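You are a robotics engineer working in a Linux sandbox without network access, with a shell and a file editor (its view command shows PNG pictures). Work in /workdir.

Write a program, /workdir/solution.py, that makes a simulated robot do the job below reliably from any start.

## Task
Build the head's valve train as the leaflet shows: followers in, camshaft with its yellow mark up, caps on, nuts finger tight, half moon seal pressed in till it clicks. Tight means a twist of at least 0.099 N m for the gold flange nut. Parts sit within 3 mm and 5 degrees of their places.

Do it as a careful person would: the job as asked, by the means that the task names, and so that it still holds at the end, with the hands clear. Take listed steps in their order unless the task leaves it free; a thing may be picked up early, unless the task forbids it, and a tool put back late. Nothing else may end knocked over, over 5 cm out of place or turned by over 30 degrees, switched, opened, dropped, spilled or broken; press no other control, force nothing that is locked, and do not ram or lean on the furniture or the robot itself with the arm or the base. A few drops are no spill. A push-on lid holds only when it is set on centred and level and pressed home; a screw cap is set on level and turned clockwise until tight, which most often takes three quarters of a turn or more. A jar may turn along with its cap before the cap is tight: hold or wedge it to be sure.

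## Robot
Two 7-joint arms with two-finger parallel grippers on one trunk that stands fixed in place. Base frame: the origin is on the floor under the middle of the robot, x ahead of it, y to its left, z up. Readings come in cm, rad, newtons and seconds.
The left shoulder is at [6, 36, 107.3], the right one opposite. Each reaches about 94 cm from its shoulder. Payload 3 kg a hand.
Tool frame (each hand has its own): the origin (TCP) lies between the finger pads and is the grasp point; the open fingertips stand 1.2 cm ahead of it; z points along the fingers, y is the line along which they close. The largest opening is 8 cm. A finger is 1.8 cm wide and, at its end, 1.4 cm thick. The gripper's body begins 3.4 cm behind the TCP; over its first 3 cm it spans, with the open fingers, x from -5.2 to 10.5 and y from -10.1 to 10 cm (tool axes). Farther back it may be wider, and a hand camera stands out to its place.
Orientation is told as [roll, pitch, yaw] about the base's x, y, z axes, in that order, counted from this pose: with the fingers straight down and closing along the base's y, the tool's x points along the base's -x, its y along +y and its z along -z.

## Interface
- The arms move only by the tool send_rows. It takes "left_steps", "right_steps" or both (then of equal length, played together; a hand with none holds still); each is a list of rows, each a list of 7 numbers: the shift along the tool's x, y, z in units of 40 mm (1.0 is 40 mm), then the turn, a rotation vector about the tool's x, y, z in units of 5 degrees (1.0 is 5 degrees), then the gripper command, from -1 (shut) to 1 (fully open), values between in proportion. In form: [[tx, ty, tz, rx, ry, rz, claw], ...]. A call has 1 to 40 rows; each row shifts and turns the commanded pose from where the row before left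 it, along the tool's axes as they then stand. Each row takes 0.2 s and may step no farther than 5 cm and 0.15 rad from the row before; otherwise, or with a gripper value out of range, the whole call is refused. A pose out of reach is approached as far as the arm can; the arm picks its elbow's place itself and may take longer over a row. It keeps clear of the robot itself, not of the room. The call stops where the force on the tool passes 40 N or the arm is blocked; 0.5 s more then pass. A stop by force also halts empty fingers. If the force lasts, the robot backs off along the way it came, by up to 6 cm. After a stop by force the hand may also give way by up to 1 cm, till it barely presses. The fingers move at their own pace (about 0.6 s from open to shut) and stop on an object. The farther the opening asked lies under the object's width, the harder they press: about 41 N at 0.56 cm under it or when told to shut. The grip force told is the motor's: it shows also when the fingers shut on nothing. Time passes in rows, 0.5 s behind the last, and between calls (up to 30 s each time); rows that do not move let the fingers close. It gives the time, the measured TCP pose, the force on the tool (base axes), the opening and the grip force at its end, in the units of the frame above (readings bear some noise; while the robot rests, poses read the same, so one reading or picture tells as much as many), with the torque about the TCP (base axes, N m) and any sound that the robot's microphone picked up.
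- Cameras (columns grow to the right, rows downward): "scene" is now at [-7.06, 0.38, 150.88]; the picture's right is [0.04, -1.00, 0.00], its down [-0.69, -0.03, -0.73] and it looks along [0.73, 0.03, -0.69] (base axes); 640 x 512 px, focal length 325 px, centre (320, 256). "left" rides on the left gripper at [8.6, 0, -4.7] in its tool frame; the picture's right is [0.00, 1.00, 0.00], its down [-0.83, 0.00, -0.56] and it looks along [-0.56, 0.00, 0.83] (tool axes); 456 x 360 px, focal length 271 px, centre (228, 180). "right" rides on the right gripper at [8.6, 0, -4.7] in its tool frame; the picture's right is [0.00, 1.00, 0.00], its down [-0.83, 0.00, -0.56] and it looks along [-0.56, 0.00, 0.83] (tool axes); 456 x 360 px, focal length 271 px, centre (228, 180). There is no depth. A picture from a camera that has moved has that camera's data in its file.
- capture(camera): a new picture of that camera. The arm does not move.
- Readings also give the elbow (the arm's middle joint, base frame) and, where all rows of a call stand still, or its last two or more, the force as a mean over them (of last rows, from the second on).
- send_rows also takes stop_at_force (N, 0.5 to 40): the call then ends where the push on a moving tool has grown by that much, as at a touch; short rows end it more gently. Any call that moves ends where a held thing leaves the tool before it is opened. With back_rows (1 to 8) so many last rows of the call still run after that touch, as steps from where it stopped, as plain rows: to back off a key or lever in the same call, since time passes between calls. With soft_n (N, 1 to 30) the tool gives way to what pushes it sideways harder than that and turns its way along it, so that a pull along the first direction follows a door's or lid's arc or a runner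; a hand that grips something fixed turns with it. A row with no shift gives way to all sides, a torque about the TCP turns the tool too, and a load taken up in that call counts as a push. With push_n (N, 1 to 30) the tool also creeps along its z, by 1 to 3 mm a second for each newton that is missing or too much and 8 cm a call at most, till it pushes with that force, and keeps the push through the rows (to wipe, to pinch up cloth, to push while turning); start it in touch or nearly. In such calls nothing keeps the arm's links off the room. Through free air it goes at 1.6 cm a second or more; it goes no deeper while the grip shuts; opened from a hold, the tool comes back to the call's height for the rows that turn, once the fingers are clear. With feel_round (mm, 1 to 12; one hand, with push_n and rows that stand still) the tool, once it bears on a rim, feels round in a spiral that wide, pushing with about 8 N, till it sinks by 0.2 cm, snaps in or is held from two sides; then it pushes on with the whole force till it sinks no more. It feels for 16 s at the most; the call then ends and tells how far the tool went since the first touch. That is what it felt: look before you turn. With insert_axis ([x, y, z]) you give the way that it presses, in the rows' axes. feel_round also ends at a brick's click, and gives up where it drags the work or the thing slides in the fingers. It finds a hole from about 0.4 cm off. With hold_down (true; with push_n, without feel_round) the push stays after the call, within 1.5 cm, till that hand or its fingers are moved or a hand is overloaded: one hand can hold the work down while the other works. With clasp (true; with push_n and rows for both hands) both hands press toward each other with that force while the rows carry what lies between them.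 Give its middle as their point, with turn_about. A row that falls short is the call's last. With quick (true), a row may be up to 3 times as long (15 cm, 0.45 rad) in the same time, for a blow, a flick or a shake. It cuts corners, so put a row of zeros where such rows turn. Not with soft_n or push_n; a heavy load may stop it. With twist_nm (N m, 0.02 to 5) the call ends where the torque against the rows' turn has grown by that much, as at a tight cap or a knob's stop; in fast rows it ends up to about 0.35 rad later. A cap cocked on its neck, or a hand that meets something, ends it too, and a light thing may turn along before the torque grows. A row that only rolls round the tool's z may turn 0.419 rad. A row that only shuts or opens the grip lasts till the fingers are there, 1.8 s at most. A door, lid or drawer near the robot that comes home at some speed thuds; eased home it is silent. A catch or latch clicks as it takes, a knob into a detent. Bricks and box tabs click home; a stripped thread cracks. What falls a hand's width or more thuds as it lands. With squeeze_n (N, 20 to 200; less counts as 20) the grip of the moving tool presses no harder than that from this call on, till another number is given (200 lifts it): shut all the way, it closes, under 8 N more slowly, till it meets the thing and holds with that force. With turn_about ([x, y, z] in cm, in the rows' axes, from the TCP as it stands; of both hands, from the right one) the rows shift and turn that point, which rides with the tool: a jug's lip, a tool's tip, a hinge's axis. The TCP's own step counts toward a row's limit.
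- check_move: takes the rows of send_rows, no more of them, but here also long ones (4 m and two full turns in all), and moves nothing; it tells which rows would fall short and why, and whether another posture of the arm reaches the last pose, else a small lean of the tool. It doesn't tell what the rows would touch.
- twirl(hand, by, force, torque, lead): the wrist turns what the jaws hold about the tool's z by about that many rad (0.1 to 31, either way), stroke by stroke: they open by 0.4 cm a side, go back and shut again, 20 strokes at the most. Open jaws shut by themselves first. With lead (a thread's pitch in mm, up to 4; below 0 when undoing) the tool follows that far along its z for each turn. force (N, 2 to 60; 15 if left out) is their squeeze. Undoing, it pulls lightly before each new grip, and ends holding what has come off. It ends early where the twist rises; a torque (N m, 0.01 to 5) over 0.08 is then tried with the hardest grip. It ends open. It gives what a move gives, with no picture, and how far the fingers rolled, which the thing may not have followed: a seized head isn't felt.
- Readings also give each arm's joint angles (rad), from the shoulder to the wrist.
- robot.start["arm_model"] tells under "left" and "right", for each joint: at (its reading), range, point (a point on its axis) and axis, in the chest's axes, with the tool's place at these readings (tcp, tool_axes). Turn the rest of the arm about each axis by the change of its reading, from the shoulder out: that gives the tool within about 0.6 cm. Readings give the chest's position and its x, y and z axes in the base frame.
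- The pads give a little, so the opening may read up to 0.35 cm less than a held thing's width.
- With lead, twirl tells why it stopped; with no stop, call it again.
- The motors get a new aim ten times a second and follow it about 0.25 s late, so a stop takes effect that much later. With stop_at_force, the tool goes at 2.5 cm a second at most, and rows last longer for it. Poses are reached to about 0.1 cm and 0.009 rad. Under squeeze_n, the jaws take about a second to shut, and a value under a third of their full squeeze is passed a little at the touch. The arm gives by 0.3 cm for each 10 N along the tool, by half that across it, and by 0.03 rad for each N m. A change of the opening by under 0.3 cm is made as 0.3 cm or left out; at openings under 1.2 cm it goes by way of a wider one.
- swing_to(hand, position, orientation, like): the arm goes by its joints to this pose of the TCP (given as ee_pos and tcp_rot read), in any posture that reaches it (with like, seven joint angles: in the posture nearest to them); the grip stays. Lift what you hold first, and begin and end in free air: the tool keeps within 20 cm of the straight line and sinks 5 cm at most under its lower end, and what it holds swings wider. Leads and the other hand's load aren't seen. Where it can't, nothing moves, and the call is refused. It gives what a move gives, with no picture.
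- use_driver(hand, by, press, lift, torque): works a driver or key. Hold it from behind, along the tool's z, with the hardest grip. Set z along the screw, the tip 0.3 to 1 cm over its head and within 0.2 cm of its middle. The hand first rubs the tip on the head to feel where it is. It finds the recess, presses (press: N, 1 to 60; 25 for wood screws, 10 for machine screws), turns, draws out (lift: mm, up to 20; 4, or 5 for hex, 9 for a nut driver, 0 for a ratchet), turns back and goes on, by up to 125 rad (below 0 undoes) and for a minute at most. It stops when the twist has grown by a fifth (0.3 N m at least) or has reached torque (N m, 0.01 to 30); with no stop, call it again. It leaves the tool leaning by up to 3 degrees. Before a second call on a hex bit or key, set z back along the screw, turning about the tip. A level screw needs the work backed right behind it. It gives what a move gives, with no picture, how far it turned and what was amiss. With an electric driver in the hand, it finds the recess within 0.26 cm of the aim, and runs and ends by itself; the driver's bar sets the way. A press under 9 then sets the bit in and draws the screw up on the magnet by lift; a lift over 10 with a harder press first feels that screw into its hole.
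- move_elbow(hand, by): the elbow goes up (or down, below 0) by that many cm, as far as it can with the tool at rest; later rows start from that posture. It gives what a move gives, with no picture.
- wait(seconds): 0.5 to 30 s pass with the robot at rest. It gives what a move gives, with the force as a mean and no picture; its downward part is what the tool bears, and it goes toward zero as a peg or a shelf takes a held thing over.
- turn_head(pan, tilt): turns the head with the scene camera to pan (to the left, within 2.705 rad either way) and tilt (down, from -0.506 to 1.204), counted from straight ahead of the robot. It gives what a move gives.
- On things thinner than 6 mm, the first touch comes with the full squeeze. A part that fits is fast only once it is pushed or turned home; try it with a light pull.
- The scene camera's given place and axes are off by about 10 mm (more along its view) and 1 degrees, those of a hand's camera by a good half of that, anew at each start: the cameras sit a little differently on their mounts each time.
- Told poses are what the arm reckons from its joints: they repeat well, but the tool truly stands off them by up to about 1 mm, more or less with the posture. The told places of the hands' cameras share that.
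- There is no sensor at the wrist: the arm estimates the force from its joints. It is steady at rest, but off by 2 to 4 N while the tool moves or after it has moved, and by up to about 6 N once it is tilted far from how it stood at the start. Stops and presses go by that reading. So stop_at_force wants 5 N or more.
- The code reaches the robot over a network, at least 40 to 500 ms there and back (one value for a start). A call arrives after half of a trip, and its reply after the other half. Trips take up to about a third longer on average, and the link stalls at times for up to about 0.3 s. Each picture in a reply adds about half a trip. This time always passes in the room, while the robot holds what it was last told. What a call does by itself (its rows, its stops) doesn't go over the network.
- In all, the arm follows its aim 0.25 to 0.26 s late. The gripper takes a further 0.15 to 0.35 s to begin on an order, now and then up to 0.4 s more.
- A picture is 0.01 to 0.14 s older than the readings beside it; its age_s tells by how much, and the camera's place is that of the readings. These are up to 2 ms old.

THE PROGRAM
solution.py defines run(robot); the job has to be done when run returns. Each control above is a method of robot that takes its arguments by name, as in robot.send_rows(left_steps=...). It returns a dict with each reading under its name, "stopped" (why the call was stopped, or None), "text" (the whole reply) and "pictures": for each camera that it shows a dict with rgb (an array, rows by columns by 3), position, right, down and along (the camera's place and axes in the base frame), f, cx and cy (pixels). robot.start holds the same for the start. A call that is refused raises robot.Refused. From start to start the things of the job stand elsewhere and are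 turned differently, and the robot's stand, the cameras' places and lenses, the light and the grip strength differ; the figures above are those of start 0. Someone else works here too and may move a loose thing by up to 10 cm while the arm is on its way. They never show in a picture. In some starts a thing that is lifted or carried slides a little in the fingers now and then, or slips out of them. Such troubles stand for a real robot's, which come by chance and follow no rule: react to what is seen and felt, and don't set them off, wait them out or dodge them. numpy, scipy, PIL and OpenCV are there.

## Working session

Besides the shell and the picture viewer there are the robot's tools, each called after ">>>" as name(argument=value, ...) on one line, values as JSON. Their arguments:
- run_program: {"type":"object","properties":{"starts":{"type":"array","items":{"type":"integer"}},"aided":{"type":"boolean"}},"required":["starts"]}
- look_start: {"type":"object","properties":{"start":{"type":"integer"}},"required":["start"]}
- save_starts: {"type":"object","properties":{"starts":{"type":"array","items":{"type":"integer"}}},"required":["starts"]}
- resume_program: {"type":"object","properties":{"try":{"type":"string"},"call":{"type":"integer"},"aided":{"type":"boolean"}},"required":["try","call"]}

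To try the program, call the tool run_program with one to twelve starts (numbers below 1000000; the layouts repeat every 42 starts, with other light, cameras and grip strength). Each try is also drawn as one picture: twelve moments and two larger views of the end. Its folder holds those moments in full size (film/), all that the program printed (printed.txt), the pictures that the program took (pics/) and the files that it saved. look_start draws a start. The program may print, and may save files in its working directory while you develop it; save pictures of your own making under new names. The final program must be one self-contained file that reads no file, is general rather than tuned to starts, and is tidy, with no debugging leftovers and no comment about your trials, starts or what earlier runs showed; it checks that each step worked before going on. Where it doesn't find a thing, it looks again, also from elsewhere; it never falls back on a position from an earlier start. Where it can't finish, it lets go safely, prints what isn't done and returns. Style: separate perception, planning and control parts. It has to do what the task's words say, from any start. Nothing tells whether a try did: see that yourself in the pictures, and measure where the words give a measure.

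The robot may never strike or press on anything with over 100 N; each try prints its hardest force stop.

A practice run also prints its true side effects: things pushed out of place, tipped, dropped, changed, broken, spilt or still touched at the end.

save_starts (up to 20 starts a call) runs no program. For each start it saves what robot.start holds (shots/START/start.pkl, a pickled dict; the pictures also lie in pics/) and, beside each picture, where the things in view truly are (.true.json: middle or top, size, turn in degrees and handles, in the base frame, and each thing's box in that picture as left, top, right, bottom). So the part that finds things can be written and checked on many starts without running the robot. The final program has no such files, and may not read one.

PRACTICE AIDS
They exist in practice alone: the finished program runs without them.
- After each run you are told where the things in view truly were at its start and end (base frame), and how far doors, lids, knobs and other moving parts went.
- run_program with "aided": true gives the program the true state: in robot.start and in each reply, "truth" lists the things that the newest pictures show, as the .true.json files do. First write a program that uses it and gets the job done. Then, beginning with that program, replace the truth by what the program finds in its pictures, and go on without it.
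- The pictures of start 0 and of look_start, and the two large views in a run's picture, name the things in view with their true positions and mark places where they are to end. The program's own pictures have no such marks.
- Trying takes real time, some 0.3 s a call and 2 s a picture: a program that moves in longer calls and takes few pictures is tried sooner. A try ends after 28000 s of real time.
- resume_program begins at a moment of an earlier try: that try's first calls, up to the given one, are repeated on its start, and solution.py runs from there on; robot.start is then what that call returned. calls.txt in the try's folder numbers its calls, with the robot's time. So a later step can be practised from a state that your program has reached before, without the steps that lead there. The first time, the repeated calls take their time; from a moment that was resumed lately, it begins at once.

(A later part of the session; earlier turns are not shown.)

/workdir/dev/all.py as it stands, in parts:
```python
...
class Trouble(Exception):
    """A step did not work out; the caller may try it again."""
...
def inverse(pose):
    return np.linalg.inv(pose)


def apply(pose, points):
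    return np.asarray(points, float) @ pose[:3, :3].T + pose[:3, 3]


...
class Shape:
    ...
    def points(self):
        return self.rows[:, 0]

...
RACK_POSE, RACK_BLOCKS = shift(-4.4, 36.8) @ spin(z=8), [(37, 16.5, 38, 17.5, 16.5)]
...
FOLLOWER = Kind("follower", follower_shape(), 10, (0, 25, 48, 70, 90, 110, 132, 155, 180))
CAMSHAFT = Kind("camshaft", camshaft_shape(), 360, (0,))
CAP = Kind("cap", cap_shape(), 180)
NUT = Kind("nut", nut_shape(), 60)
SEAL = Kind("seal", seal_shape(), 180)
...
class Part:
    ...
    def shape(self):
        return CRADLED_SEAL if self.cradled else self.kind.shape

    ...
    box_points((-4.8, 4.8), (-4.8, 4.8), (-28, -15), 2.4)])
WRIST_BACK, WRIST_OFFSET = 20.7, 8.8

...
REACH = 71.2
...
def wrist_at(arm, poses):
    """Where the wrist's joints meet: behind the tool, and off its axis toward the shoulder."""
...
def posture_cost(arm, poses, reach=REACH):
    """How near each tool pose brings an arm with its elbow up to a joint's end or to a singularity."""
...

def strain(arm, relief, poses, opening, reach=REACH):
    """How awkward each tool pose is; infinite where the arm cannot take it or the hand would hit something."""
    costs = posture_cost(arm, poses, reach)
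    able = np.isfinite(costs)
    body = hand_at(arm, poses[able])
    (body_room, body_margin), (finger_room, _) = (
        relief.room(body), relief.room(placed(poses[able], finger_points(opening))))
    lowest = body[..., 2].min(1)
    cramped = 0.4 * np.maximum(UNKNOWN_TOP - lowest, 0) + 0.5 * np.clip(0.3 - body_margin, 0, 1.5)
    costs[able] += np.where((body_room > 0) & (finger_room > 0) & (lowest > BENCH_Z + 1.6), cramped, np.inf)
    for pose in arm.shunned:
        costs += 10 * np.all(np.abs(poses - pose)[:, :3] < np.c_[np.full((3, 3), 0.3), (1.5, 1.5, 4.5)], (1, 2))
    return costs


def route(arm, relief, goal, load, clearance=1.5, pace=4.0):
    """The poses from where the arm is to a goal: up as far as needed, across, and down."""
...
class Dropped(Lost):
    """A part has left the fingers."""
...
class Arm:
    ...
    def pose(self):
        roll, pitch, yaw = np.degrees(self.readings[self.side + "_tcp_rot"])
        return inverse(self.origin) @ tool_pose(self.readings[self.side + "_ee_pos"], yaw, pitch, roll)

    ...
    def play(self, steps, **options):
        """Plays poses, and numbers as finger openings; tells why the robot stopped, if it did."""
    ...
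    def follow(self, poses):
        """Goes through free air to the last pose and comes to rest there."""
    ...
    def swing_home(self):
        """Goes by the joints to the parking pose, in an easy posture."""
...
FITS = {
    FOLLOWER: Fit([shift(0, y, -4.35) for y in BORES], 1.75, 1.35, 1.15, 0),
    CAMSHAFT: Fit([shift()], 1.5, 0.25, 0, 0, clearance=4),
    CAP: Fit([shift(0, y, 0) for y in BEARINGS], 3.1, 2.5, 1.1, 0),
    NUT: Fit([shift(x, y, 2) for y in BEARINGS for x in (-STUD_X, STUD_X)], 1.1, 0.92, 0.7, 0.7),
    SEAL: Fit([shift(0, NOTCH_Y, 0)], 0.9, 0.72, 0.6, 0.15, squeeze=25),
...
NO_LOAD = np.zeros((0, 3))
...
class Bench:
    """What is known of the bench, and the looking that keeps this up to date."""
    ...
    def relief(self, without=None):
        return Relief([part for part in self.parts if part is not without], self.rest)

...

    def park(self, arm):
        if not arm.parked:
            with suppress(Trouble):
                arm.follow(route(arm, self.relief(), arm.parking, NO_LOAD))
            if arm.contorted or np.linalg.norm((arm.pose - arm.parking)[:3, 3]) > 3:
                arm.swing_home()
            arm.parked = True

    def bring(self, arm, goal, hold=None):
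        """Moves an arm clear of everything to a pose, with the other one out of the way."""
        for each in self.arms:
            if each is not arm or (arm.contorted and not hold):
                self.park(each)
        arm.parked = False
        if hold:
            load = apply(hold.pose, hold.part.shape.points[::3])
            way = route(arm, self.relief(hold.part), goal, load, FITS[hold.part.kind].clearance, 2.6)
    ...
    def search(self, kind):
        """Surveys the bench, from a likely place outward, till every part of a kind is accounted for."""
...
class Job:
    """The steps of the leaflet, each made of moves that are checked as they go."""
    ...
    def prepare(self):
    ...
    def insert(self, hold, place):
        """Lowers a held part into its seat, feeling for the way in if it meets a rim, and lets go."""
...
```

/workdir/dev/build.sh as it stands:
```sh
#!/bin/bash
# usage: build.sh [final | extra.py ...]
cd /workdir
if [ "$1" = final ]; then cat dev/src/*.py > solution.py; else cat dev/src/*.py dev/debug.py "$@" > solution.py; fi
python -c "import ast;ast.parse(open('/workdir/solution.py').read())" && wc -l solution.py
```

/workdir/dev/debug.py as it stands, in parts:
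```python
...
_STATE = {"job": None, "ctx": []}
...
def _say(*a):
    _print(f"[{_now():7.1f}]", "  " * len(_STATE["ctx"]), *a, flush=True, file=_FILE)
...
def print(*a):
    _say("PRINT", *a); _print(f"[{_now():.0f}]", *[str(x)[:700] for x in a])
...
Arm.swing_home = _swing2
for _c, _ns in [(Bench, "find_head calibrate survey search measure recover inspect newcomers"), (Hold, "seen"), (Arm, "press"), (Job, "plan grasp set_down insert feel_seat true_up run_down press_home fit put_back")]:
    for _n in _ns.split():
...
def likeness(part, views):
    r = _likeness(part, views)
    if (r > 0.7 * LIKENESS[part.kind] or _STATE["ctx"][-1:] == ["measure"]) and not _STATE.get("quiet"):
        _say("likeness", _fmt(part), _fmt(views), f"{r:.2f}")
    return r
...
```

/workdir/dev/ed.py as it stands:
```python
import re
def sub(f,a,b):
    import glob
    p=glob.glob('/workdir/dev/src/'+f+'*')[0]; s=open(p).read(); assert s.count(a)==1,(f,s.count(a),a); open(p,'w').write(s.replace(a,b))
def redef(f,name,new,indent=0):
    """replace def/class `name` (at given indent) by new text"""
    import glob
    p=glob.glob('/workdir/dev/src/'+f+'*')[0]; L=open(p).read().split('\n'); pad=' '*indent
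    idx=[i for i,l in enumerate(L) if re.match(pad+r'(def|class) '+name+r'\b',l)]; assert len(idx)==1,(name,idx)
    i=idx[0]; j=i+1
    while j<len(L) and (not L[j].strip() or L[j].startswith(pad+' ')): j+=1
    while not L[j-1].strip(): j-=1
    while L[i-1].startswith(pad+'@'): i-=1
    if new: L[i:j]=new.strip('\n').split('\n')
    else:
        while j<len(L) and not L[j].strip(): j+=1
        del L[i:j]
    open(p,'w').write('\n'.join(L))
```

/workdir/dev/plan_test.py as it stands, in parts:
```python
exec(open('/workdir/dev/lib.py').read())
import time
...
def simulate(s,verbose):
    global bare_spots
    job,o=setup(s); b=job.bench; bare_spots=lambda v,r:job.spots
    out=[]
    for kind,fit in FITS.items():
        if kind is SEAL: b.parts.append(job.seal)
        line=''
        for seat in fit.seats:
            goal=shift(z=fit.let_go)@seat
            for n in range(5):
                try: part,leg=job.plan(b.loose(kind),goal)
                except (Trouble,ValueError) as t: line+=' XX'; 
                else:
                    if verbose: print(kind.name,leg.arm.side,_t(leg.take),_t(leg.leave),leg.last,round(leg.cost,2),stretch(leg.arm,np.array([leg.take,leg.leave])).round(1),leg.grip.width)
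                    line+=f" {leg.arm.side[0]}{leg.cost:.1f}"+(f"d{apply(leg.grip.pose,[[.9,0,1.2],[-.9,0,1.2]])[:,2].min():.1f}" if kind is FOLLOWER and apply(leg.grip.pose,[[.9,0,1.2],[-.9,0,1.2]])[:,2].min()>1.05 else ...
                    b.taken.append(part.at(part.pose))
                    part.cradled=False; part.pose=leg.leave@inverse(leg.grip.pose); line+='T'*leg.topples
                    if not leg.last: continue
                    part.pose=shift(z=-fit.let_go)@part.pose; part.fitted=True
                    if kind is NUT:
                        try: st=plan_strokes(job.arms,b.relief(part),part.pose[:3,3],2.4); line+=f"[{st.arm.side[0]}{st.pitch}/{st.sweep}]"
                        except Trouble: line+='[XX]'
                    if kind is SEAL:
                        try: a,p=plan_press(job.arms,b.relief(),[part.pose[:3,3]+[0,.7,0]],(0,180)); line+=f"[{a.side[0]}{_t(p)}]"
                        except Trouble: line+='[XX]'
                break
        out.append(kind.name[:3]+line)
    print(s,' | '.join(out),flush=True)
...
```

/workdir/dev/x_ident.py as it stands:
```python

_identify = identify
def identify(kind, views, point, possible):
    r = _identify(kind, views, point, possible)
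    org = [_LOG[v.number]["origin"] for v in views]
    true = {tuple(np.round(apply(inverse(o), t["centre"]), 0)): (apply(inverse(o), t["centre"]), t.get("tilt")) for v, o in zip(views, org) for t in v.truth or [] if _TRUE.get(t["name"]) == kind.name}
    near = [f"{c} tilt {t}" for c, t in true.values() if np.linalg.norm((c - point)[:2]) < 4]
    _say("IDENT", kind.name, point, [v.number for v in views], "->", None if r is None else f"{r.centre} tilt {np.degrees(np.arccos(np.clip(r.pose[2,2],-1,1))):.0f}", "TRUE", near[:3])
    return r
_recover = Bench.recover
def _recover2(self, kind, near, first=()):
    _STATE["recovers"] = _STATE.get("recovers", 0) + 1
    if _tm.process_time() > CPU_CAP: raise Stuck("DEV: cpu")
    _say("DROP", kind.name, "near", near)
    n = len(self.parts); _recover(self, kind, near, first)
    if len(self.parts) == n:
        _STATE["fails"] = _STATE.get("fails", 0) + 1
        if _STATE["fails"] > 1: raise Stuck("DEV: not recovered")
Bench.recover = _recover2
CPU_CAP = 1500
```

```bash
cd /workdir && cat > /tmp/e.py <<'EOF'
import sys; sys.path.insert(0,'/workdir/dev')
from ed import *
sub('e_','''def strain(arm, relief, poses, opening, reach=REACH):''','''def rack_gap(arm, poses):
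    """How far the wrist is from the rack for each tool pose."""
    (x, y, half_x, half_y, top), = RACK_BLOCKS
    wrists = apply(inverse(RACK_POSE), wrist_at(arm, poses))
    beyond = np.c_[np.abs(wrists[:, :2] - [x, y]) - [half_x, half_y], wrists[:, 2] - top]
    return np.linalg.norm(np.maximum(beyond, 0), axis=1) - WRIST_RADIUS


def strain(arm, relief, poses, opening, reach=REACH):''')
sub('e_','''    costs = posture_cost(arm, poses, reach)
    able = np.isfinite(costs)''','''    costs = posture_cost(arm, poses, reach) + 0.35 * np.maximum(4.5 - rack_gap(arm, poses), 0) ** 2
    able = np.isfinite(costs)''')
sub('b_','WRIST_BACK, WRIST_OFFSET = 20.7, 8.8','WRIST_BACK, WRIST_OFFSET, WRIST_RADIUS = 20.7, 8.8, 5.5')
redef('g_','park','''
    def park(self, arm):
        def there():
            return np.linalg.norm((arm.pose - arm.parking)[:3, 3]) < 3

        for _ in range(0 if arm.parked else 3):
            with suppress(Trouble):
                arm.follow(route(arm, self.relief(), arm.parking, NO_LOAD))
            if arm.contorted or not there():
                arm.swing_home()
            if there():
                arm.parked = True
                return
        if not arm.parked:
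            raise Trouble(f"the {arm.side} arm does not get out of the way")
''',4)
EOF
python /tmp/e.py; sed -i 's/try: part,leg=job.plan(b.loose(kind),goal)/try: part,leg=job.plan(b.loose(kind),goal)/; s/line+=f" {leg.arm.side\[0\]}{leg.cost:.1f}"/line+=f" {leg.arm.side[0]}{leg.cost:.1f}"+(lambda g:f"(R{g:.1f})" if g<3.5 else "")(rack_gap(leg.arm,np.array([leg.take,leg.leave])).min())/' dev/plan_test.py
(python dev/plan_test.py $(seq 0 2 41) > /tmp/p0.txt 2>&1 &); timeout 570 python dev/plan_test.py $(seq 1 2 41) > /tmp/p1.txt 2>&1; wc -l /tmp/p?.txt
```

```text
   19 /tmp/p0.txt
   21 /tmp/p1.txt
   40 total
```

```bash
cd /workdir && sleep 45; cat /tmp/p0.txt /tmp/p1.txt | sort -n | python -c "
import sys,re
for l in sys.stdin:
    P=l.strip().split(' | '); s=P[0].split()[0]
    f=re.sub(r'\([-0-9. ]+\|[-0-9 ]+\)','',P[0].split('fol')[1]); c=re.sub(r'\([-0-9. ]+\|[-0-9 ]+\)','',P[2][3:]); se=re.sub(r'\([-0-9. ]+\|[-0-9 ]+\)','',P[4][3:])
    hard=[x for x in f.split() if 'R' in x or 'X' in x or 'T' in x or '~' in x or float(re.match(r'[lr]([0-9.]+)',x).group(1))>7]
    print(s,' '.join(hard),'|',P[1][3:],'|',c if re.search('X|T|~|>',c) else '','|','XX' if 'XX' in P[3] else '','|',se)
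"
```

```text
0  |  l3.0 |  |  |  r6.0~> l0.3[l]
1  |  l3.8 |  |  |  r7.3~> l0.2[l]
2  |  r1.1 |  |  |  r6.0~> l0.1[l]
3  |  r1.5 |  |  |  r9.5~> l0.1[l]
4  |  r0.7 |  |  |  r9.8~> l0.2[l]
5  |  r1.6 |  |  |  r4.6> l0.1[l]
6 l6.3(R1.7)d1.3 |  r1.4 |  |  |  r14.2~> l0.6[l]
7  |  r2.7 |  l2.4 r2.5> l0.3 r0.5 |  |  r6.4~> l0.2[l]
8  |  l2.9 |  |  |  r17.4~> l0.2[l]
9  |  l2.7 |  |  |  r11.6~> l0.1[l]
10  |  r1.0 |  |  |  r6.1~> l0.1[l]
11  |  r2.4 |  |  |  r11.1~> l0.5[l]
12  |  l3.3 |  |  |  r17.1~> l0.3[l]
13  |  r2.3 |  |  |  r9.8~> l0.2[l]
14 l11.2(R3.3)~> |  r1.0 |  |  |  r11.3~> l1.3[l]
15  |  r0.9 |  |  |  r3.7> l0.2[l]
16 l4.5(R3.3)> r9.0~> |  r17.8 |  |  |  r0.7[r]
17  |  r1.8 |  |  |  r7.3~> l0.2[l]
18  |  r1.8 |  |  |  r6.4~> l0.2[l]
19  |  r2.4 |  |  |  r7.9~> l0.2[l]
20 l12.0~> l17.2(R2.9)d1.1~> |  r8.2 |  |  |  r13.8~> r0.3[r]
21  |  l2.6 |  |  |  r13.1~> l0.1[l]
22  |  r2.6 |  |  |  r5.9~> l0.3[l]
23  |  l3.0 |  |  |  r17.6~> l0.1[l]
24  |  r0.8 |  |  |  r4.1> l0.3[l]
25 l3.8(R3.3)d1.3 |  r1.2 |  |  |  r9.4~> l0.2[l]
26 l4.0(R3.3)d1.3 |  l6.3 |  r0.5 r2.4 r3.3~> r0.2 |  |  r20.2~> l0.3[l]
27  |  l2.3 |  |  |  r7.4~> l0.1[l]
28  |  r6.9 |  |  |  r9.8~> l0.6[l]
29  |  r1.3 |  |  |  r4.8> l0.1[l]
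30  |  l2.4 |  |  |  r4.2> l0.1[l]
31  |  r1.2 |  |  |  r6.1~> l0.1[l]
32  |  r1.1 |  |  |  r4.5> l0.3[l]
33  |  r1.7 |  |  |  r7.6~> l0.1[l]
34  |  l2.2 |  |  |  r7.2~> l0.1[l]
35  |  l3.0 |  |  |  r8.3~> l0.3[l]
36  |  r1.8 |  |  |  r7.4~> l0.1[l]
37  |  r1.0 |  |  |  r6.9~> l0.2[l]
38  |  l3.8 |  |  |  r9.2~> l0.2[l]
39  |  l2.9 |  |  |  r6.3~> l0.3[l]
40  |  r2.3 |  |  |  r7.7~> l0.5[l]
41  |  r1.8 |  |  |  r6.8~> l0.6[l]
```

```bash
cd /workdir && for d in runs/02[5-9]_* runs/03[0-4]_*; do grep -h -e "left the tool" -e "> insert" -e "> set_down" -e "SNAP" -e "> fit" $d/log.txt | awk -v d=$(basename $d) '/> fit/{for(i=1;i<=NF;i++) if($i=="fit") k=$(i+1)} /> insert|> set_down/{s=$0; gsub(/[\[\]]/," ",s); split(s,f," "); t0=f[1]} /left the tool/{s=$0; gsub(/[\[\]()]/," ",s); split(s,f," "); printf "%s %s dt %.1f at %s %s %s; ", d,k,f[1]-t0,f[6],f[7],f[8]}' ; done | sed 's/; /\n/g' | awk 'NF' | cut -c1-70 | pr -2 -t -w 150
```

```text
025_start5 follower dt 2.1 at -15.26 20.79 4.68				   029_start26 nut dt 4.1 at -4.45 2.51 6.32
025_start5 follower dt 46.2 at -3.51 22.32 -6.57			   029_start3 follower dt 2.1 at -20.00 16.68 -7.02
026_start5 follower dt 2.3 at -15.19 20.67 6.87				   029_start3 follower dt 2.6 at -7.77 19.96 7.78
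027_start3 nut dt 1.4 at -3.71 -1.88 6.37				   031_start0 follower dt 1.3 at -17.80 16.90 -0.87
027_start3 nut dt 2.6 at -9.62 -11.22 5.76				   032_start0 follower dt 1109.1 at -0.13 -12.81 0.53
028_start20 follower dt 1.5 at -7.65 20.82 1.88				   033_start48 follower dt 4.1 at -11.37 23.98 10.86
028_start20 follower dt 1.9 at -1.37 26.71 4.52				   033_start48 follower dt 1.9 at -14.85 23.18 2.78
028_start20 follower dt 8.8 at -7.39 26.96 -5.67			   034_start49 follower dt 1.6 at -8.72 21.10 0.94
028_start20 follower dt 6.6 at -7.47 26.88 -5.93			   034_start54 camshaft dt 1.3 at -14.77 -2.78 -0.30
028_start20 follower dt 2.8 at -6.94 25.68 7.52				   034_start56 follower dt 2.9 at -1.40 26.63 9.70
028_start3 follower dt 2.7 at -11.27 13.98 7.74				   034_start56 follower dt 2.1 at -9.95 22.36 -3.51
028_start6 follower dt 2.9 at 1.21 14.87 6.28				   034_start56 cap dt 1.9 at -3.39 -25.95 1.08
029_start20 follower dt 1.9 at -7.57 20.75 2.62				   034_start70 follower dt 4.3 at -10.42 26.08 11.85
029_start20 follower dt 1.4 at 4.66 26.35 0.62				   034_start82 cap dt 49.4 at -3.18 -26.11 -6.81
```

```bash
cd /workdir && sed -i 's/"find_head calibrate survey search measure recover inspect newcomers"/"find_head calibrate survey search measure measure_camshaft recover inspect newcomers roll"/; s/feel_seat true_up run_down/feel_seat true_up roll_back move run_down/; s/_STATE\["ctx"\]\[-1:\] == \["measure"\]/_STATE["ctx"][-1:] in (["measure"], ["measure_camshaft"])/' dev/debug.py && cat > dev/x_force2.py <<'EOF'

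_bring = Bench.bring
_rng = {}
FORCE = {"follower": [], "camshaft": [1], "cap": [0.3, 0.3, 0.3], "nut": [0.25] * 4, "seal": [0.4, 0.4]}
def _bring2(self, arm, goal, hold=None):
    rng = _rng.setdefault(0, np.random.default_rng(int(abs(self.arms[0].origin[0, 3]) * 1e4) % 9973)) if hold else None
    if hold and not getattr(hold, "spared", False) and not _STATE.get("rescuing") and FORCE[hold.part.kind.name] and rng.random() < FORCE[hold.part.kind.name].pop(0):
        way = route(arm, self.relief(hold.part), goal, apply(hold.pose, hold.part.shape.points[::3]), FITS[hold.part.kind].clearance, 2.6)
        k = max(1, int(rng.uniform(0.08, 0.6) * len(way))); opened = arm.gap + 0.9
        for each in self.arms:
            if each is not arm: self.park(each)
        if k > 30: arm.play(way[:k - 10]); way = way[k - 10:]; k = 10
        arm.play(way[:k] + [opened] + [way[min(k, len(way) - 1)]] * 3)
        _say("DROP", hold.part.kind.name, "from", hold.part.centre, "at", arm.pose[:3, 3])
        raise Dropped("forced drop")
    if hold: hold.spared = True
    return _bring(self, arm, goal, hold)
Bench.bring = _bring2
_move = Job.move
def _move2(self, part, leg):
    _STATE["rescuing"] = leg.topples
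    return _move(self, part, leg)
Job.move = _move2
Job.run_down = lambda self, nut: None
_fit3 = Job.fit
def _fit4(self, kind, seat):
    if kind is FOLLOWER or (kind is NUT and self.done.count(NUT) >= 3): return
    try: _fit3(self, kind, seat)
    except Stuck as s:
        print("STUCK", s); _STATE["fails"] = 0
        if kind is SEAL or "cpu" in str(s): raise
        if kind is CAMSHAFT: FITS[CAP].seats = []; FITS[NUT].seats = []
Job.fit = _fit4
EOF
cat >> dev/x_force2.py <<'EOF'
def _build(self):
    self.prepare()
    for kind, fit in FITS.items():
        for seat in fit.seats:
            self.fit(kind, seat); self.done.append(kind)
        if kind is CAP and fit.seats: self.fit(CAMSHAFT, FITS[CAMSHAFT].seats[0])
Job.build = _build
EOF
dev/build.sh dev/x_ident.py dev/x_force2.py
```

```text
2309 solution.py
```

>>> run_program(starts=[2,4,8,9,10,12,13,15,17,26,27,30], aided=true)

```text
start 2: the program ran to its end; ended at 507 s after 155 calls; force stops 0; side effects: none; picture: runs/035_start2/film.png
truly, at the start (base frame, cm): cam follower middle [68.7, 26.8, 74.3], turned -84.0 degrees; cam follower middle [69.4, 20.7, 74.3], turned -84.0 degrees; cam follower middle [74.7, 27.5, 74.3], turned -84.0 degrees; cam follower middle [75.3, 21.3, 74.3], turned -84.0 degrees; cam follower middle [80.6, 28.1, 74.3], turned -84.0 degrees; cam follower middle [81.3, 22.0, 74.3], turned -84.0 degrees; new camshaft middle [62.7, -0.1, 76.2], turned -90.0 degrees; cam cap middle [72.2, -28.3, 73.8], turned 2.0 degrees; cam cap middle [76.8, -28.2, 73.8], turned 2.0 degrees; cam cap middle [81.4, -28.0, 73.8], turned 2.0 degrees; gold flange nut middle [62.8, -24.1, 73.3], turned -88.0 degrees; gold flange nut middle [63.0, -28.6, 73.3],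 turned -88.0 degrees; gold flange nut middle [63.1, -33.1, 73.3], turned -88.0 degrees; gold flange nut middle [67.4, -24.0, 73.3], turned -88.0 degrees; gold flange nut middle [67.6, -28.5, 73.3], turned -88.0 degrees; gold flange nut middle [67.7, -33.0, 73.3], turned -88.0 degrees
truly, at the end (base frame, cm): cam follower middle [68.7, 26.8, 74.3], turned -84.0 degrees; cam follower middle [69.4, 20.7, 74.3], turned -84.0 degrees; cam follower middle [74.7, 27.5, 74.3], turned -84.0 degrees; cam follower middle [75.3, 21.3, 74.3], turned -84.0 degrees; cam follower middle [80.6, 28.1, 74.3], turned -84.0 degrees; cam follower middle [81.3, 22.0, 74.3], turned -84.0 degrees; new camshaft middle [62.3, -0.7, 74.6], turned -71.0 degrees; cam cap middle [72.2, -28.3, 73.8], turned 2.0 degrees; cam cap middle [76.8, -28.2, 73.8], turned 2.0 degrees; cam cap middle [81.4, -28.0, 73.8], turned 2.0 degrees; gold flange nut middle [67.7, -33.0, 73.3], turned -88.0 degrees; half moon seal middle [79.5, 14.2, 83.2], turned -90.0 degrees; black boot middle [62.3, -49.5, 74.6], turned -90.0 degrees
[166] forced drop
[278] STUCK no way to bring the camshaft to its place
[374] forced drop

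start 4: the program ran to its end; ended at 2990 s after 701 calls; force stops 0; side effects: none; picture: runs/035_start4/film.png
truly, at the start (base frame, cm): cam follower middle [66.1, 27.2, 74.3], turned -84.0 degrees; cam follower middle [66.7, 21.0, 74.3], turned -84.0 degrees; cam follower middle [72.1, 27.8, 74.3], turned -84.0 degrees; cam follower middle [72.7, 21.6, 74.3], turned -84.0 degrees; cam follower middle [78.0, 28.4, 74.3], turned -84.0 degrees; cam follower middle [78.6, 22.2, 74.3], turned -84.0 degrees; new camshaft middle [61.9, -0.2, 76.2], turned -91.0 degrees; cam cap middle [70.3, -26.1, 73.8], turned 3.0 degrees; cam cap middle [74.9, -25.9, 73.8], turned 3.0 degrees; cam cap middle [79.5, -25.6, 73.8], turned 3.0 degrees; gold flange nut middle [60.9, -22.2, 73.3], turned -87.0 degrees; gold flange nut middle [61.1, -26.6, 73.3], turned -87.0 degrees; gold flange nut middle [61.4, -31.1, 73.3], turned -87.0 degrees; gold flange nut middle [65.5, -21.9, 73.3], turned -87.0 degrees; gold flange nut middle [65.7, -26.4, 73.3], turned -87.0 degrees; gold flange nut middle [66.0, -30.9, 73.3], turned -87.0 degrees
truly, at the end (base frame, cm): cam follower middle [66.1, 27.2, 74.3], turned -84.0 degrees; cam follower middle [66.7, 21.0, 74.3], turned -84.0 degrees; cam follower middle [72.1, 27.8, 74.3], turned -84.0 degrees; cam follower middle [72.7, 21.6, 74.3], turned -84.0 degrees; cam follower middle [78.0, 28.4, 74.3], turned -84.0 degrees; cam follower middle [78.6, 22.2, 74.3], turned -84.0 degrees; new camshaft middle [63.7, -0.3, 75.5], turned -100.0 degrees; cam cap middle [70.4, -26.1, 73.8], turned 3.0 degrees; cam cap middle [75.0, -25.9, 73.8], turned 3.0 degrees; cam cap middle [79.6, -25.6, 73.8], turned 3.0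 degrees; gold flange nut middle [66.0, -30.9, 73.3], turned -87.0 degrees; half moon seal middle [85.7, -22.9, 73.6], turned -92.0 degrees; black boot middle [62.3, -49.5, 74.6], turned -90.0 degrees
[156] forced drop
[306] the camshaft is not where it was
[456] the camshaft is not where it was
[606] the camshaft is not where it was
[756] the camshaft is not where it was
[962] something is in the way at the camshaft
[1068] STUCK no way to bring the camshaft to its place
[1102] forced drop
[1163] no way to bring the seal to its place
[1193] no way to bring the seal to its place
[2513] the seal is not where it was
[2623] no way to bring the seal to its place
[2913] the seal is not where it was
[2954] no way to bring the seal to its place
[2954] STUCK DEV: cpu
[2954] stopped: DEV: cpu
[2990] not done: 1 x seal

start 8: the program ran to its end; ended at 3795 s after 870 calls; force stops 0; side effects: none; picture: runs/035_start8/film.png
truly, at the start (base frame, cm): cam follower middle [67.2, 25.0, 74.3], turned -85.0 degrees; cam follower middle [67.6, 18.8, 74.3], turned -85.0 degrees; cam follower middle [73.1, 25.5, 74.3], turned -85.0 degrees; cam follower middle [73.6, 19.3, 74.3], turned -85.0 degrees; cam follower middle [79.1, 25.9, 74.3], turned -85.0 degrees; cam follower middle [79.6, 19.7, 74.3], turned -85.0 degrees; new camshaft middle [64.3, -1.3, 76.2], turned -89.0 degrees; cam cap middle [72.7, -26.5, 73.8], turned 4.0 degrees; cam cap middle [77.3, -26.1, 73.8], turned 4.0 degrees; cam cap middle [81.8, -25.8, 73.8], turned 4.0 degrees; gold flange nut middle [63.2, -22.6, 73.3], turned -86.0 degrees; gold flange nut middle [63.5, -27.1, 73.3], turned -86.0 degrees; gold flange nut middle [63.8, -31.6, 73.3], turned -86.0 degrees; gold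 flange nut middle [67.8, -22.3, 73.3], turned -86.0 degrees; gold flange nut middle [68.1, -26.8, 73.3], turned -86.0 degrees; gold flange nut middle [68.4, -31.3, 73.3], turned -86.0 degrees
truly, at the end (base frame, cm): cam follower middle [67.2, 25.0, 74.3], turned -85.0 degrees; cam follower middle [67.6, 18.8, 74.3], turned -85.0 degrees; cam follower middle [73.1, 25.5, 74.3], turned -85.0 degrees; cam follower middle [73.6, 19.3, 74.3], turned -85.0 degrees; cam follower middle [79.1, 25.9, 74.3], turned -85.0 degrees; cam follower middle [79.6, 19.7, 74.3], turned -85.0 degrees; new camshaft middle [79.5, -2.3, 84.0], turned -90.0 degrees; cam cap middle [79.5, -1.0, 85.1], turned -90.0 degrees; cam cap middle [79.5, 8.6, 85.1], turned -90.0 degrees; cam cap middle [79.5, -10.6, 85.1], turned -90.0 degrees; gold flange nut middle [63.8, -31.6, 73.3], turned -86.0 degrees; gold flange nut middle [67.8, -22.3, 73.3], turned -86.0 degrees; gold flange nut middle [68.1, -26.8, 73.3], turned -86.0 degrees; half moon seal middle [88.4, -23.2, 73.4], turned 150.0 degrees; black boot middle [62.3, -49.5, 74.6], turned -90.0 degrees
[138] forced drop
[598] forced drop
[619] no way to bring the seal to its place
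[669] no way to bring the seal to its place
[720] no way to bring the seal to its place
[1139] no way to bring the seal to its place
[2523] no way to bring the seal to its place
[2794] no way to bring the seal to its place
[2872] no way to bring the seal to its place
[3760] no way to bring the seal to its place
[3760] STUCK DEV: cpu
[3760] stopped: DEV: cpu
[3795] not done: 1 x seal

start 9: the program ran to its end; ended at 2736 s after 480 calls; force stops 0; side effects: none; picture: runs/035_start9/film.png
truly, at the start (base frame, cm): cam follower middle [67.9, 27.8, 74.3], turned -98.0 degrees; cam follower middle [67.1, 21.6, 74.3], turned -98.0 degrees; cam follower middle [73.9, 27.0, 74.3], turned -98.0 degrees; cam follower middle [73.0, 20.8, 74.3], turned -98.0 degrees; cam follower middle [79.8, 26.1, 74.3], turned -98.0 degrees; cam follower middle [78.9, 20.0, 74.3], turned -98.0 degrees; new camshaft middle [63.8, -0.9, 76.2], turned -82.0 degrees; cam cap middle [71.7, -26.8, 73.8], turned 2.0 degrees; cam cap middle [76.3, -26.7, 73.8], turned 2.0 degrees; cam cap middle [80.9, -26.6, 73.8], turned 2.0 degrees; gold flange nut middle [62.4, -22.6, 73.3], turned -88.0 degrees; gold flange nut middle [62.5, -27.1, 73.3], turned -88.0 degrees; gold flange nut middle [62.6, -31.6, 73.3], turned -88.0 degrees; gold flange nut middle [67.0, -22.5, 73.3], turned -88.0 degrees; gold flange nut middle [67.1, -27.0, 73.3], turned -88.0 degrees; gold flange nut middle [67.2, -31.5, 73.3], turned -88.0 degrees
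truly, at the end (base frame, cm): cam follower middle [67.9, 27.8, 74.3], turned -98.0 degrees; cam follower middle [67.1, 21.6, 74.3], turned -98.0 degrees; cam follower middle [73.9, 27.0, 74.3], turned -98.0 degrees; cam follower middle [73.0, 20.8, 74.3], turned -98.0 degrees; cam follower middle [79.8, 26.1, 74.3], turned -98.0 degrees; cam follower middle [78.9, 20.0, 74.3], turned -98.0 degrees; new camshaft middle [67.3, -1.1, 74.5], turned -92.0 degrees; cam cap middle [71.7, -26.8, 73.8], turned 2.0 degrees; cam cap middle [76.3, -26.7, 73.8], turned 2.0 degrees; cam cap middle [80.9, -26.6, 73.8], turned 2.0 degrees; gold flange nut middle [62.4, -22.6, 73.3], turned -88.0 degrees; gold flange nut middle [62.5, -27.1, 73.3], turned -88.0 degrees; gold flange nut middle [67.0, -22.5, 73.3], turned -88.0 degrees; gold flange nut middle [67.1, -27.0, 73.3], turned -88.0 degrees; gold flange nut middle [67.2, -31.5, 73.3], turned -88.0 degrees; half moon seal middle [69.6, -4.6, 72.9], turned 153.0 degrees
[143] forced drop
[2677] STUCK DEV: not recovered
[2731] forced drop
[2731] STUCK DEV: cpu
[2731] stopped: DEV: cpu
[2736] not done: 1 x seal

start 10: the program ran to its end; ended at 3232 s after 638 calls; force stops 0; side effects: none; picture: runs/035_start10/film.png
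truly, at the start (base frame, cm): cam follower middle [70.6, 27.0, 74.3], turned -85.0 degrees; cam follower middle [71.2, 20.9, 74.3], turned -85.0 degrees; cam follower middle [76.6, 27.6, 74.3], turned -85.0 degrees; cam follower middle [77.2, 21.4, 74.3], turned -85.0 degrees; cam follower middle [82.6, 28.1, 74.3], turned -85.0 degrees; cam follower middle [83.1, 21.9, 74.3], turned -85.0 degrees; new camshaft middle [62.4, -0.1, 76.2], turned -95.0 degrees; cam cap middle [71.6, -28.1, 73.8], turned 0.0 degrees; cam cap middle [76.2, -28.1, 73.8], turned 0.0 degrees; cam cap middle [80.8, -28.1, 73.8], turned 0.0 degrees; gold flange nut middle [62.4, -23.7, 73.3], turned -90.0 degrees; gold flange nut middle [62.4, -28.2, 73.3], turned -90.0 degrees; gold flange nut middle [62.4, -32.7, 73.3], turned -90.0 degrees; gold flange nut middle [67.0, -23.6, 73.3], turned -90.0 degrees; gold flange nut middle [67.0, -28.1, 73.3], turned -90.0 degrees; gold flange nut middle [67.0, -32.6, 73.3], turned -90.0 degrees
truly, at the end (base frame, cm): cam follower middle [70.6, 27.0, 74.3], turned -85.0 degrees; cam follower middle [71.2, 20.9, 74.3], turned -85.0 degrees; cam follower middle [76.6, 27.6, 74.3], turned -85.0 degrees; cam follower middle [77.2, 21.4, 74.3], turned -85.0 degrees; cam follower middle [82.6, 28.1, 74.3], turned -85.0 degrees; cam follower middle [83.1, 21.9, 74.3], turned -85.0 degrees; new camshaft middle [79.5, -2.4, 84.0], turned -90.0 degrees; cam cap middle [62.0, 21.1, 72.8], turned 0.0 degrees; cam cap middle [76.1, -27.8, 73.8], turned -1.0 degrees; cam cap middle [80.7, -27.8, 73.8], turned -1.0 degrees; gold flange nut middle [66.8, -32.1, 73.3], turned -91.0 degrees; half moon seal middle [87.2, -28.0, 73.7], turned -91.0 degrees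; black boot middle [62.3, -49.5, 74.6], turned -90.0 degrees
[178] forced drop
[356] forced drop
[3223] STUCK DEV: cpu
[3223] stopped: DEV: cpu
[3232] not done: 3 x cap
[3232] not done: 6 x nut
[3232] not done: 1 x seal

start 12: the program did not end by itself; ended at 194 s after 79 calls; force stops 0; side effects: none; picture: runs/035_start12/film.png
truly, at the start (base frame, cm): cam follower middle [62.4, 27.2, 74.3], turned -93.0 degrees; cam follower middle [62.0, 21.0, 74.3], turned -93.0 degrees; cam follower middle [68.3, 26.9, 74.3], turned -93.0 degrees; cam follower middle [68.0, 20.7, 74.3], turned -93.0 degrees; cam follower middle [74.3, 26.5, 74.3], turned -93.0 degrees; cam follower middle [74.0, 20.3, 74.3], turned -93.0 degrees; new camshaft middle [64.6, -0.4, 76.2], turned -84.0 degrees; cam cap middle [74.6, -27.5, 73.8], turned 5.0 degrees; cam cap middle [79.2, -27.1, 73.8], turned 5.0 degrees; cam cap middle [83.8, -26.7, 73.8], turned 5.0 degrees; gold flange nut middle [65.0, -23.9, 73.3], turned -85.0 degrees; gold flange nut middle [65.5, -28.4, 73.3], turned -85.0 degrees; gold flange nut middle [65.9, -32.9, 73.3], turned -85.0 degrees; gold flange nut middle [69.6, -23.5, 73.3], turned -85.0 degrees; gold flange nut middle [70.0, -28.0, 73.3], turned -85.0 degrees; gold flange nut middle [70.5, -32.5, 73.3], turned -85.0 degrees
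truly, at the end (base frame, cm): cam follower middle [62.4, 27.2, 74.3], turned -93.0 degrees; cam follower middle [62.0, 21.0, 74.3], turned -93.0 degrees; cam follower middle [68.3, 26.9, 74.3], turned -93.0 degrees; cam follower middle [68.0, 20.7, 74.3], turned -93.0 degrees; cam follower middle [74.0, 20.3, 74.3], turned -93.0 degrees; new camshaft middle [60.1, -0.6, 76.0], turned -99.0 degrees; camshaft rest middle [63.3, 1.7, 73.8], turned -79.0 degrees; follower block middle [68.2, 23.8, 72.7], turned -93.0 degrees
[136] forced drop

start 13: the program ran to its end; ended at 1782 s after 361 calls; force stops 0; side effects: none; picture: runs/035_start13/film.png
truly, at the start (base frame, cm): cam follower middle [64.5, 25.9, 74.3], turned -87.0 degrees; cam follower middle [64.8, 19.7, 74.3], turned -87.0 degrees; cam follower middle [70.5, 26.2, 74.3], turned -87.0 degrees; cam follower middle [70.8, 20.0, 74.3], turned -87.0 degrees; cam follower middle [76.5, 26.5, 74.3], turned -87.0 degrees; cam follower middle [76.7, 20.3, 74.3], turned -87.0 degrees; new camshaft middle [64.2, -1.3, 76.2], turned -94.0 degrees; cam cap middle [71.9, -26.0, 73.8], turned -4.0 degrees; cam cap middle [76.5, -26.3, 73.8], turned -4.0 degrees; cam cap middle [81.0, -26.6, 73.8], turned -4.0 degrees; gold flange nut middle [63.0, -20.9, 73.3], turned -94.0 degrees; gold flange nut middle [62.7, -25.4, 73.3], turned -94.0 degrees; gold flange nut middle [62.4, -29.9, 73.3], turned -94.0 degrees; gold flange nut middle [67.6, -21.2, 73.3], turned -94.0 degrees; gold flange nut middle [67.3, -25.7, 73.3], turned -94.0 degrees; gold flange nut middle [67.0, -30.2, 73.3], turned -94.0 degrees
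truly, at the end (base frame, cm): cam follower middle [64.5, 25.9, 74.3], turned -87.0 degrees; cam follower middle [64.8, 19.7, 74.3], turned -87.0 degrees; cam follower middle [70.5, 26.2, 74.3], turned -87.0 degrees; cam follower middle [70.8, 20.0, 74.3], turned -87.0 degrees; cam follower middle [76.5, 26.5, 74.3], turned -87.0 degrees; cam follower middle [76.7, 20.3, 74.3], turned -87.0 degrees; new camshaft middle [66.6, -0.3, 74.5], turned -100.0 degrees; cam cap middle [71.9, -26.0, 73.8], turned -4.0 degrees; cam cap middle [76.5, -26.3, 73.8], turned -4.0 degrees; cam cap middle [81.0, -26.6, 73.8], turned -4.0 degrees; gold flange nut middle [67.0, -30.2, 73.3], turned -94.0 degrees; half moon seal middle [60.9, 16.3, 72.6], turned 35.0 degrees; black boot middle [62.3, -49.5, 74.6], turned -90.0 degrees
[155] forced drop
[1188] the camshaft is not where it was
[1504] STUCK no way to bring the camshaft to its place
[1597] forced drop
[1745] no way to bring the seal to its place
[1745] STUCK DEV: cpu
[1745] stopped: DEV: cpu
[1782] not done: 1 x seal

start 15: the program ran to its end; ended at 5746 s after 1290 calls; force stops 0; side effects: cam rest on the floor; picture: runs/035_start15/film.png
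truly, at the start (base frame, cm): cam follower middle [61.3, 23.9, 74.3], turned -86.0 degrees; cam follower middle [61.7, 17.7, 74.3], turned -86.0 degrees; cam follower middle [67.2, 24.3, 74.3], turned -86.0 degrees; cam follower middle [67.7, 18.1, 74.3], turned -86.0 degrees; cam follower middle [73.2, 24.7, 74.3], turned -86.0 degrees; cam follower middle [73.7, 18.6, 74.3], turned -86.0 degrees; new camshaft middle [61.4, -2.5, 76.2], turned -92.0 degrees; cam cap middle [70.2, -27.6, 73.8], turned -4.0 degrees; cam cap middle [74.8, -27.9, 73.8], turned -4.0 degrees; cam cap middle [79.3, -28.2, 73.8], turned -4.0 degrees; gold flange nut middle [61.3, -22.6, 73.3], turned -94.0 degrees; gold flange nut middle [61.0, -27.0, 73.3], turned -94.0 degrees; gold flange nut middle [60.7, -31.5, 73.3], turned -94.0 degrees; gold flange nut middle [65.8, -22.8, 73.3], turned -94.0 degrees; gold flange nut middle [65.6, -27.3, 73.3], turned -94.0 degrees; gold flange nut middle [65.3, -31.8, 73.3], turned -94.0 degrees
truly, at the end (base frame, cm): cam follower middle [61.3, 23.9, 74.3], turned -86.0 degrees; cam follower middle [61.7, 17.7, 74.3], turned -86.0 degrees; cam follower middle [67.2, 24.3, 74.3], turned -86.0 degrees; cam follower middle [67.7, 18.1, 74.3], turned -86.0 degrees; cam follower middle [73.2, 24.7, 74.3], turned -86.0 degrees; cam follower middle [73.7, 18.6, 74.3], turned -86.0 degrees; new camshaft middle [61.7, -2.5, 74.5], turned -92.0 degrees; cam cap middle [70.2, -27.6, 73.8], turned -4.0 degrees; cam cap middle [74.8, -27.9, 73.8], turned -4.0 degrees; cam cap middle [79.3, -28.2, 73.8], turned -4.0 degrees; gold flange nut middle [65.8, -22.8, 73.3], turned -94.0 degrees; gold flange nut middle [65.6, -27.3, 73.3], turned -94.0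 degrees; half moon seal middle [67.7, -16.1, 72.8], turned -56.0 degrees; black boot middle [62.3, -49.5, 74.6], turned -90.0 degrees
[176] forced drop
[897] STUCK gave up on a camshaft
[956] no way to bring the seal to its place
[1020] no way to bring the seal to its place
[1140] the part left the fingers
[1192] no way to bring the seal to its place
[1372] no way to bring the seal to its place
[1448] no way to bring the seal to its place
[2277] the fingers did not get the seal properly
[2332] no way to bring the seal to its place
[2585] the fingers did not get the seal properly
[2641] no way to bring the seal to its place
[4222] the seal is not where it was
[5714] no way to bring the seal to its place
[5714] STUCK DEV: cpu
[5714] stopped: DEV: cpu
[5746] not done: 1 x seal

start 17: the program ran to its end; ended at 893 s after 308 calls; force stops 1, the hardest at 42 N; side effects: none; picture: runs/035_start17/film.png
truly, at the start (base frame, cm): cam follower middle [70.7, 26.7, 74.3], turned -85.0 degrees; cam follower middle [71.3, 20.5, 74.3], turned -85.0 degrees; cam follower middle [76.7, 27.3, 74.3], turned -85.0 degrees; cam follower middle [77.3, 21.1, 74.3], turned -85.0 degrees; cam follower middle [82.7, 27.8, 74.3], turned -85.0 degrees; cam follower middle [83.3, 21.7, 74.3], turned -85.0 degrees; new camshaft middle [62.7, -2.2, 76.2], turned -84.0 degrees; cam cap middle [69.4, -27.8, 73.8], turned 3.0 degrees; cam cap middle [74.0, -27.5, 73.8], turned 3.0 degrees; cam cap middle [78.5, -27.3, 73.8], turned 3.0 degrees; gold flange nut middle [59.9, -23.9, 73.3], turned -87.0 degrees; gold flange nut middle [60.2, -28.4, 73.3], turned -87.0 degrees; gold flange nut middle [60.4, -32.8, 73.3], turned -87.0 degrees; gold flange nut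 middle [64.5, -23.6, 73.3], turned -87.0 degrees; gold flange nut middle [64.8, -28.1, 73.3], turned -87.0 degrees; gold flange nut middle [65.0, -32.6, 73.3], turned -87.0 degrees
truly, at the end (base frame, cm): cam follower middle [70.7, 26.7, 74.3], turned -85.0 degrees; cam follower middle [71.3, 20.5, 74.3], turned -85.0 degrees; cam follower middle [76.7, 27.3, 74.3], turned -85.0 degrees; cam follower middle [77.3, 21.1, 74.3], turned -85.0 degrees; cam follower middle [82.7, 27.8, 74.3], turned -85.0 degrees; cam follower middle [83.3, 21.7, 74.3], turned -85.0 degrees; new camshaft middle [79.5, -2.3, 84.0], turned -90.0 degrees; cam cap middle [79.5, -1.0, 85.1], turned -90.0 degrees; cam cap middle [79.5, -10.6, 85.1], turned -89.0 degrees; cam cap middle [79.5, 8.6, 85.1], turned -90.0 degrees; gold flange nut middle [65.0, -32.6, 73.3], turned -87.0 degrees; half moon seal middle [79.5, 14.2, 83.2], turned 90.0 degrees; black boot middle [62.3, -49.5, 74.6], turned -90.0 degrees
[170] forced drop
[605] forced drop

start 26: the program ran to its end; ended at 3483 s after 724 calls; force stops 0; side effects: none; picture: runs/035_start26/film.png
truly, at the start (base frame, cm): cam follower middle [66.3, 26.3, 74.3], turned -91.0 degrees; cam follower middle [66.2, 20.1, 74.3], turned -91.0 degrees; cam follower middle [72.3, 26.2, 74.3], turned -91.0 degrees; cam follower middle [72.2, 20.0, 74.3], turned -91.0 degrees; cam follower middle [78.3, 26.0, 74.3], turned -91.0 degrees; cam follower middle [78.2, 19.8, 74.3], turned -91.0 degrees; new camshaft middle [65.5, 0.0, 76.2], turned -89.0 degrees; cam cap middle [72.8, -24.0, 73.8], turned 0.0 degrees; cam cap middle [77.4, -24.0, 73.8], turned 0.0 degrees; cam cap middle [82.0, -24.0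, 73.8], turned 0.0 degrees; gold flange nut middle [63.6, -19.5, 73.3], turned -90.0 degrees; gold flange nut middle [63.6, -24.0, 73.3], turned -90.0 degrees; gold flange nut middle [63.6, -28.5, 73.3], turned -90.0 degrees; gold flange nut middle [68.2, -19.5, 73.3], turned -90.0 degrees; gold flange nut middle [68.2, -24.0, 73.3], turned -90.0 degrees; gold flange nut middle [68.2, -28.5, 73.3], turned -90.0 degrees
truly, at the end (base frame, cm): cam follower middle [66.3, 26.3, 74.3], turned -91.0 degrees; cam follower middle [66.2, 20.1, 74.3], turned -91.0 degrees; cam follower middle [72.3, 26.2, 74.3], turned -91.0 degrees; cam follower middle [72.2, 20.0, 74.3], turned -91.0 degrees; cam follower middle [78.3, 26.0, 74.3], turned -91.0 degrees; cam follower middle [78.2, 19.8, 74.3], turned -91.0 degrees; new camshaft middle [79.5, -2.3, 84.0], turned -90.0 degrees; cam cap middle [79.5, -1.0, 85.1], turned -90.0 degrees; cam cap middle [79.5, -26.2, 73.8], turned 1.0 degrees; cam cap middle [82.0, -24.0, 73.8], turned 0.0 degrees; gold flange nut middle [63.6, -19.5, 73.3], turned -90.0 degrees; gold flange nut middle [63.6, -24.0, 73.3], turned -90.0 degrees; gold flange nut middle [63.6, -28.5, 73.3], turned -90.0 degrees; gold flange nut middle [68.2, -19.5, 73.3], turned -90.0 degrees; gold flange nut middle [68.2, -24.0, 73.3], turned -90.0 degrees; gold flange nut middle [68.2, -28.5, 73.3], turned -90.0 degrees
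[149] forced drop
[651] the cap is not where it was
[707] no way to bring the cap to its place
[785] no way to bring the cap to its place
[868] no way to bring the cap to its place
[2180] something is in the way at the cap
[3436] STUCK DEV: not recovered
[3470] no way to bring the cap to its place
[3470] STUCK DEV: cpu
[3470] stopped: DEV: cpu
[3483] not done: 1 x cap
[3483] not done: 6 x nut
[3483] not done: 1 x seal

start 27: the program ran to its end; ended at 2623 s after 468 calls; force stops 0; side effects: none; picture: runs/035_start27/film.png
truly, at the start (base frame, cm): cam follower middle [62.9, 26.3, 74.3], turned -90.0 degrees; cam follower middle [62.9, 20.1, 74.3], turned -90.0 degrees; cam follower middle [68.9, 26.3, 74.3], turned -90.0 degrees; cam follower middle [68.9, 20.1, 74.3], turned -90.0 degrees; cam follower middle [74.9, 26.3, 74.3], turned -90.0 degrees; cam follower middle [74.9, 20.1, 74.3], turned -90.0 degrees; new camshaft middle [63.3, -0.3, 76.2], turned -85.0 degrees; cam cap middle [71.5, -26.4, 73.8], turned -5.0 degrees; cam cap middle [76.1, -26.9, 73.8], turned -5.0 degrees; cam cap middle [80.6, -27.3, 73.8], turned -5.0 degrees; gold flange nut middle [62.7, -21.1, 73.3], turned -95.0 degrees; gold flange nut middle [62.3, -25.6, 73.3], turned -95.0 degrees; gold flange nut middle [61.9, -30.1, 73.3], turned -95.0 degrees; gold flange nut middle [67.3, -21.5, 73.3], turned -95.0 degrees; gold flange nut middle [66.9, -26.0, 73.3], turned -95.0 degrees; gold flange nut middle [66.5, -30.5, 73.3], turned -95.0 degrees
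truly, at the end (base frame, cm): cam follower middle [62.9, 26.3, 74.3], turned -90.0 degrees; cam follower middle [62.9, 20.1, 74.3], turned -90.0 degrees; cam follower middle [68.9, 26.3, 74.3], turned -90.0 degrees; cam follower middle [68.9, 20.1, 74.3], turned -90.0 degrees; cam follower middle [74.9, 26.3, 74.3], turned -90.0 degrees; cam follower middle [74.9, 20.1, 74.3], turned -90.0 degrees; new camshaft middle [62.7, -0.4, 74.7], turned -67.0 degrees; cam cap middle [71.5, -26.4, 73.8], turned -5.0 degrees; cam cap middle [76.1, -26.9, 73.8], turned -5.0 degrees; cam cap middle [80.6, -27.3, 73.8], turned -5.0 degrees; half moon seal middle [87.1, -27.9, 73.7], turned -95.0 degrees; black boot middle [62.3, -49.5, 74.6], turned -90.0 degrees
[151] forced drop
[1432] the camshaft is not where it was
[2614] the camshaft is not where it was
[2614] STUCK DEV: cpu
[2614] stopped: DEV: cpu
[2623] not done: 1 x camshaft
[2623] not done: 3 x cap
[2623] not done: 6 x nut
[2623] not done: 1 x seal

start 30: the program ran to its end; ended at 2439 s after 515 calls; force stops 1, the hardest at 41 N; side effects: none; picture: runs/035_start30/film.png
truly, at the start (base frame, cm): cam follower middle [67.2, 27.2, 74.3], turned -85.0 degrees; cam follower middle [67.8, 21.0, 74.3], turned -85.0 degrees; cam follower middle [73.2, 27.7, 74.3], turned -85.0 degrees; cam follower middle [73.7, 21.6, 74.3], turned -85.0 degrees; cam follower middle [79.1, 28.3, 74.3], turned -85.0 degrees; cam follower middle [79.7, 22.1, 74.3], turned -85.0 degrees; new camshaft middle [63.4, -0.4, 76.2], turned -86.0 degrees; cam cap middle [68.9, -25.3, 73.8], turned 0.0 degrees; cam cap middle [73.5, -25.3, 73.8], turned 0.0 degrees; cam cap middle [78.1, -25.3, 73.8], turned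 0.0 degrees; gold flange nut middle [59.7, -20.9, 73.3], turned -90.0 degrees; gold flange nut middle [59.7, -25.4, 73.3], turned -90.0 degrees; gold flange nut middle [59.7, -29.9, 73.3], turned -90.0 degrees; gold flange nut middle [64.3, -20.9, 73.3], turned -90.0 degrees; gold flange nut middle [64.3, -25.4, 73.3], turned -90.0 degrees; gold flange nut middle [64.3, -29.9, 73.3], turned -90.0 degrees
truly, at the end (base frame, cm): cam follower middle [67.2, 27.2, 74.3], turned -85.0 degrees; cam follower middle [67.8, 21.0, 74.3], turned -85.0 degrees; cam follower middle [73.2, 27.7, 74.3], turned -85.0 degrees; cam follower middle [73.7, 21.6, 74.3], turned -85.0 degrees; cam follower middle [79.1, 28.3, 74.3], turned -85.0 degrees; cam follower middle [79.7, 22.1, 74.3], turned -85.0 degrees; new camshaft middle [68.0, -0.4, 74.5], turned -88.0 degrees; cam cap middle [68.9, -25.3, 73.8], turned 0.0 degrees; cam cap middle [73.5, -25.3, 73.8], turned 0.0 degrees; cam cap middle [78.1, -25.3, 73.8], turned 0.0 degrees; gold flange nut middle [59.7, -20.9, 73.3], turned -90.0 degrees; gold flange nut middle [64.3, -20.9, 73.3], turned -90.0 degrees; gold flange nut middle [64.3, -25.4, 73.3], turned -90.0 degrees; half moon seal middle [77.4, -3.0, 82.3], turned -90.0 degrees; black boot middle [62.3, -49.5, 74.6], turned -90.0 degrees
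[154] forced drop
[255] STUCK no way to bring the camshaft to its place
[298] forced drop
[342] no way to bring the seal to its place
[417] no way to bring the seal to its place
[504] no way to bring the seal to its place
[556] no way to bring the seal to its place
[817] no way to bring the seal to its place
[1284] no way to bring the seal to its place
[1371] no way to bring the seal to its place
[1474] no way to bring the seal to its place
[1581] no way to bring the seal to its place
[1646] no way to bring the seal to its place
[1734] no way to bring the seal to its place
[1797] no way to bring the seal to its place
[1887] no way to bring the seal to its place
[2016] the fingers did not get the seal properly
[2327] no way to bring the seal to its place
[2405] STUCK gave up on a seal
[2405] stopped: gave up on a seal
[2439] not done: 1 x seal
```

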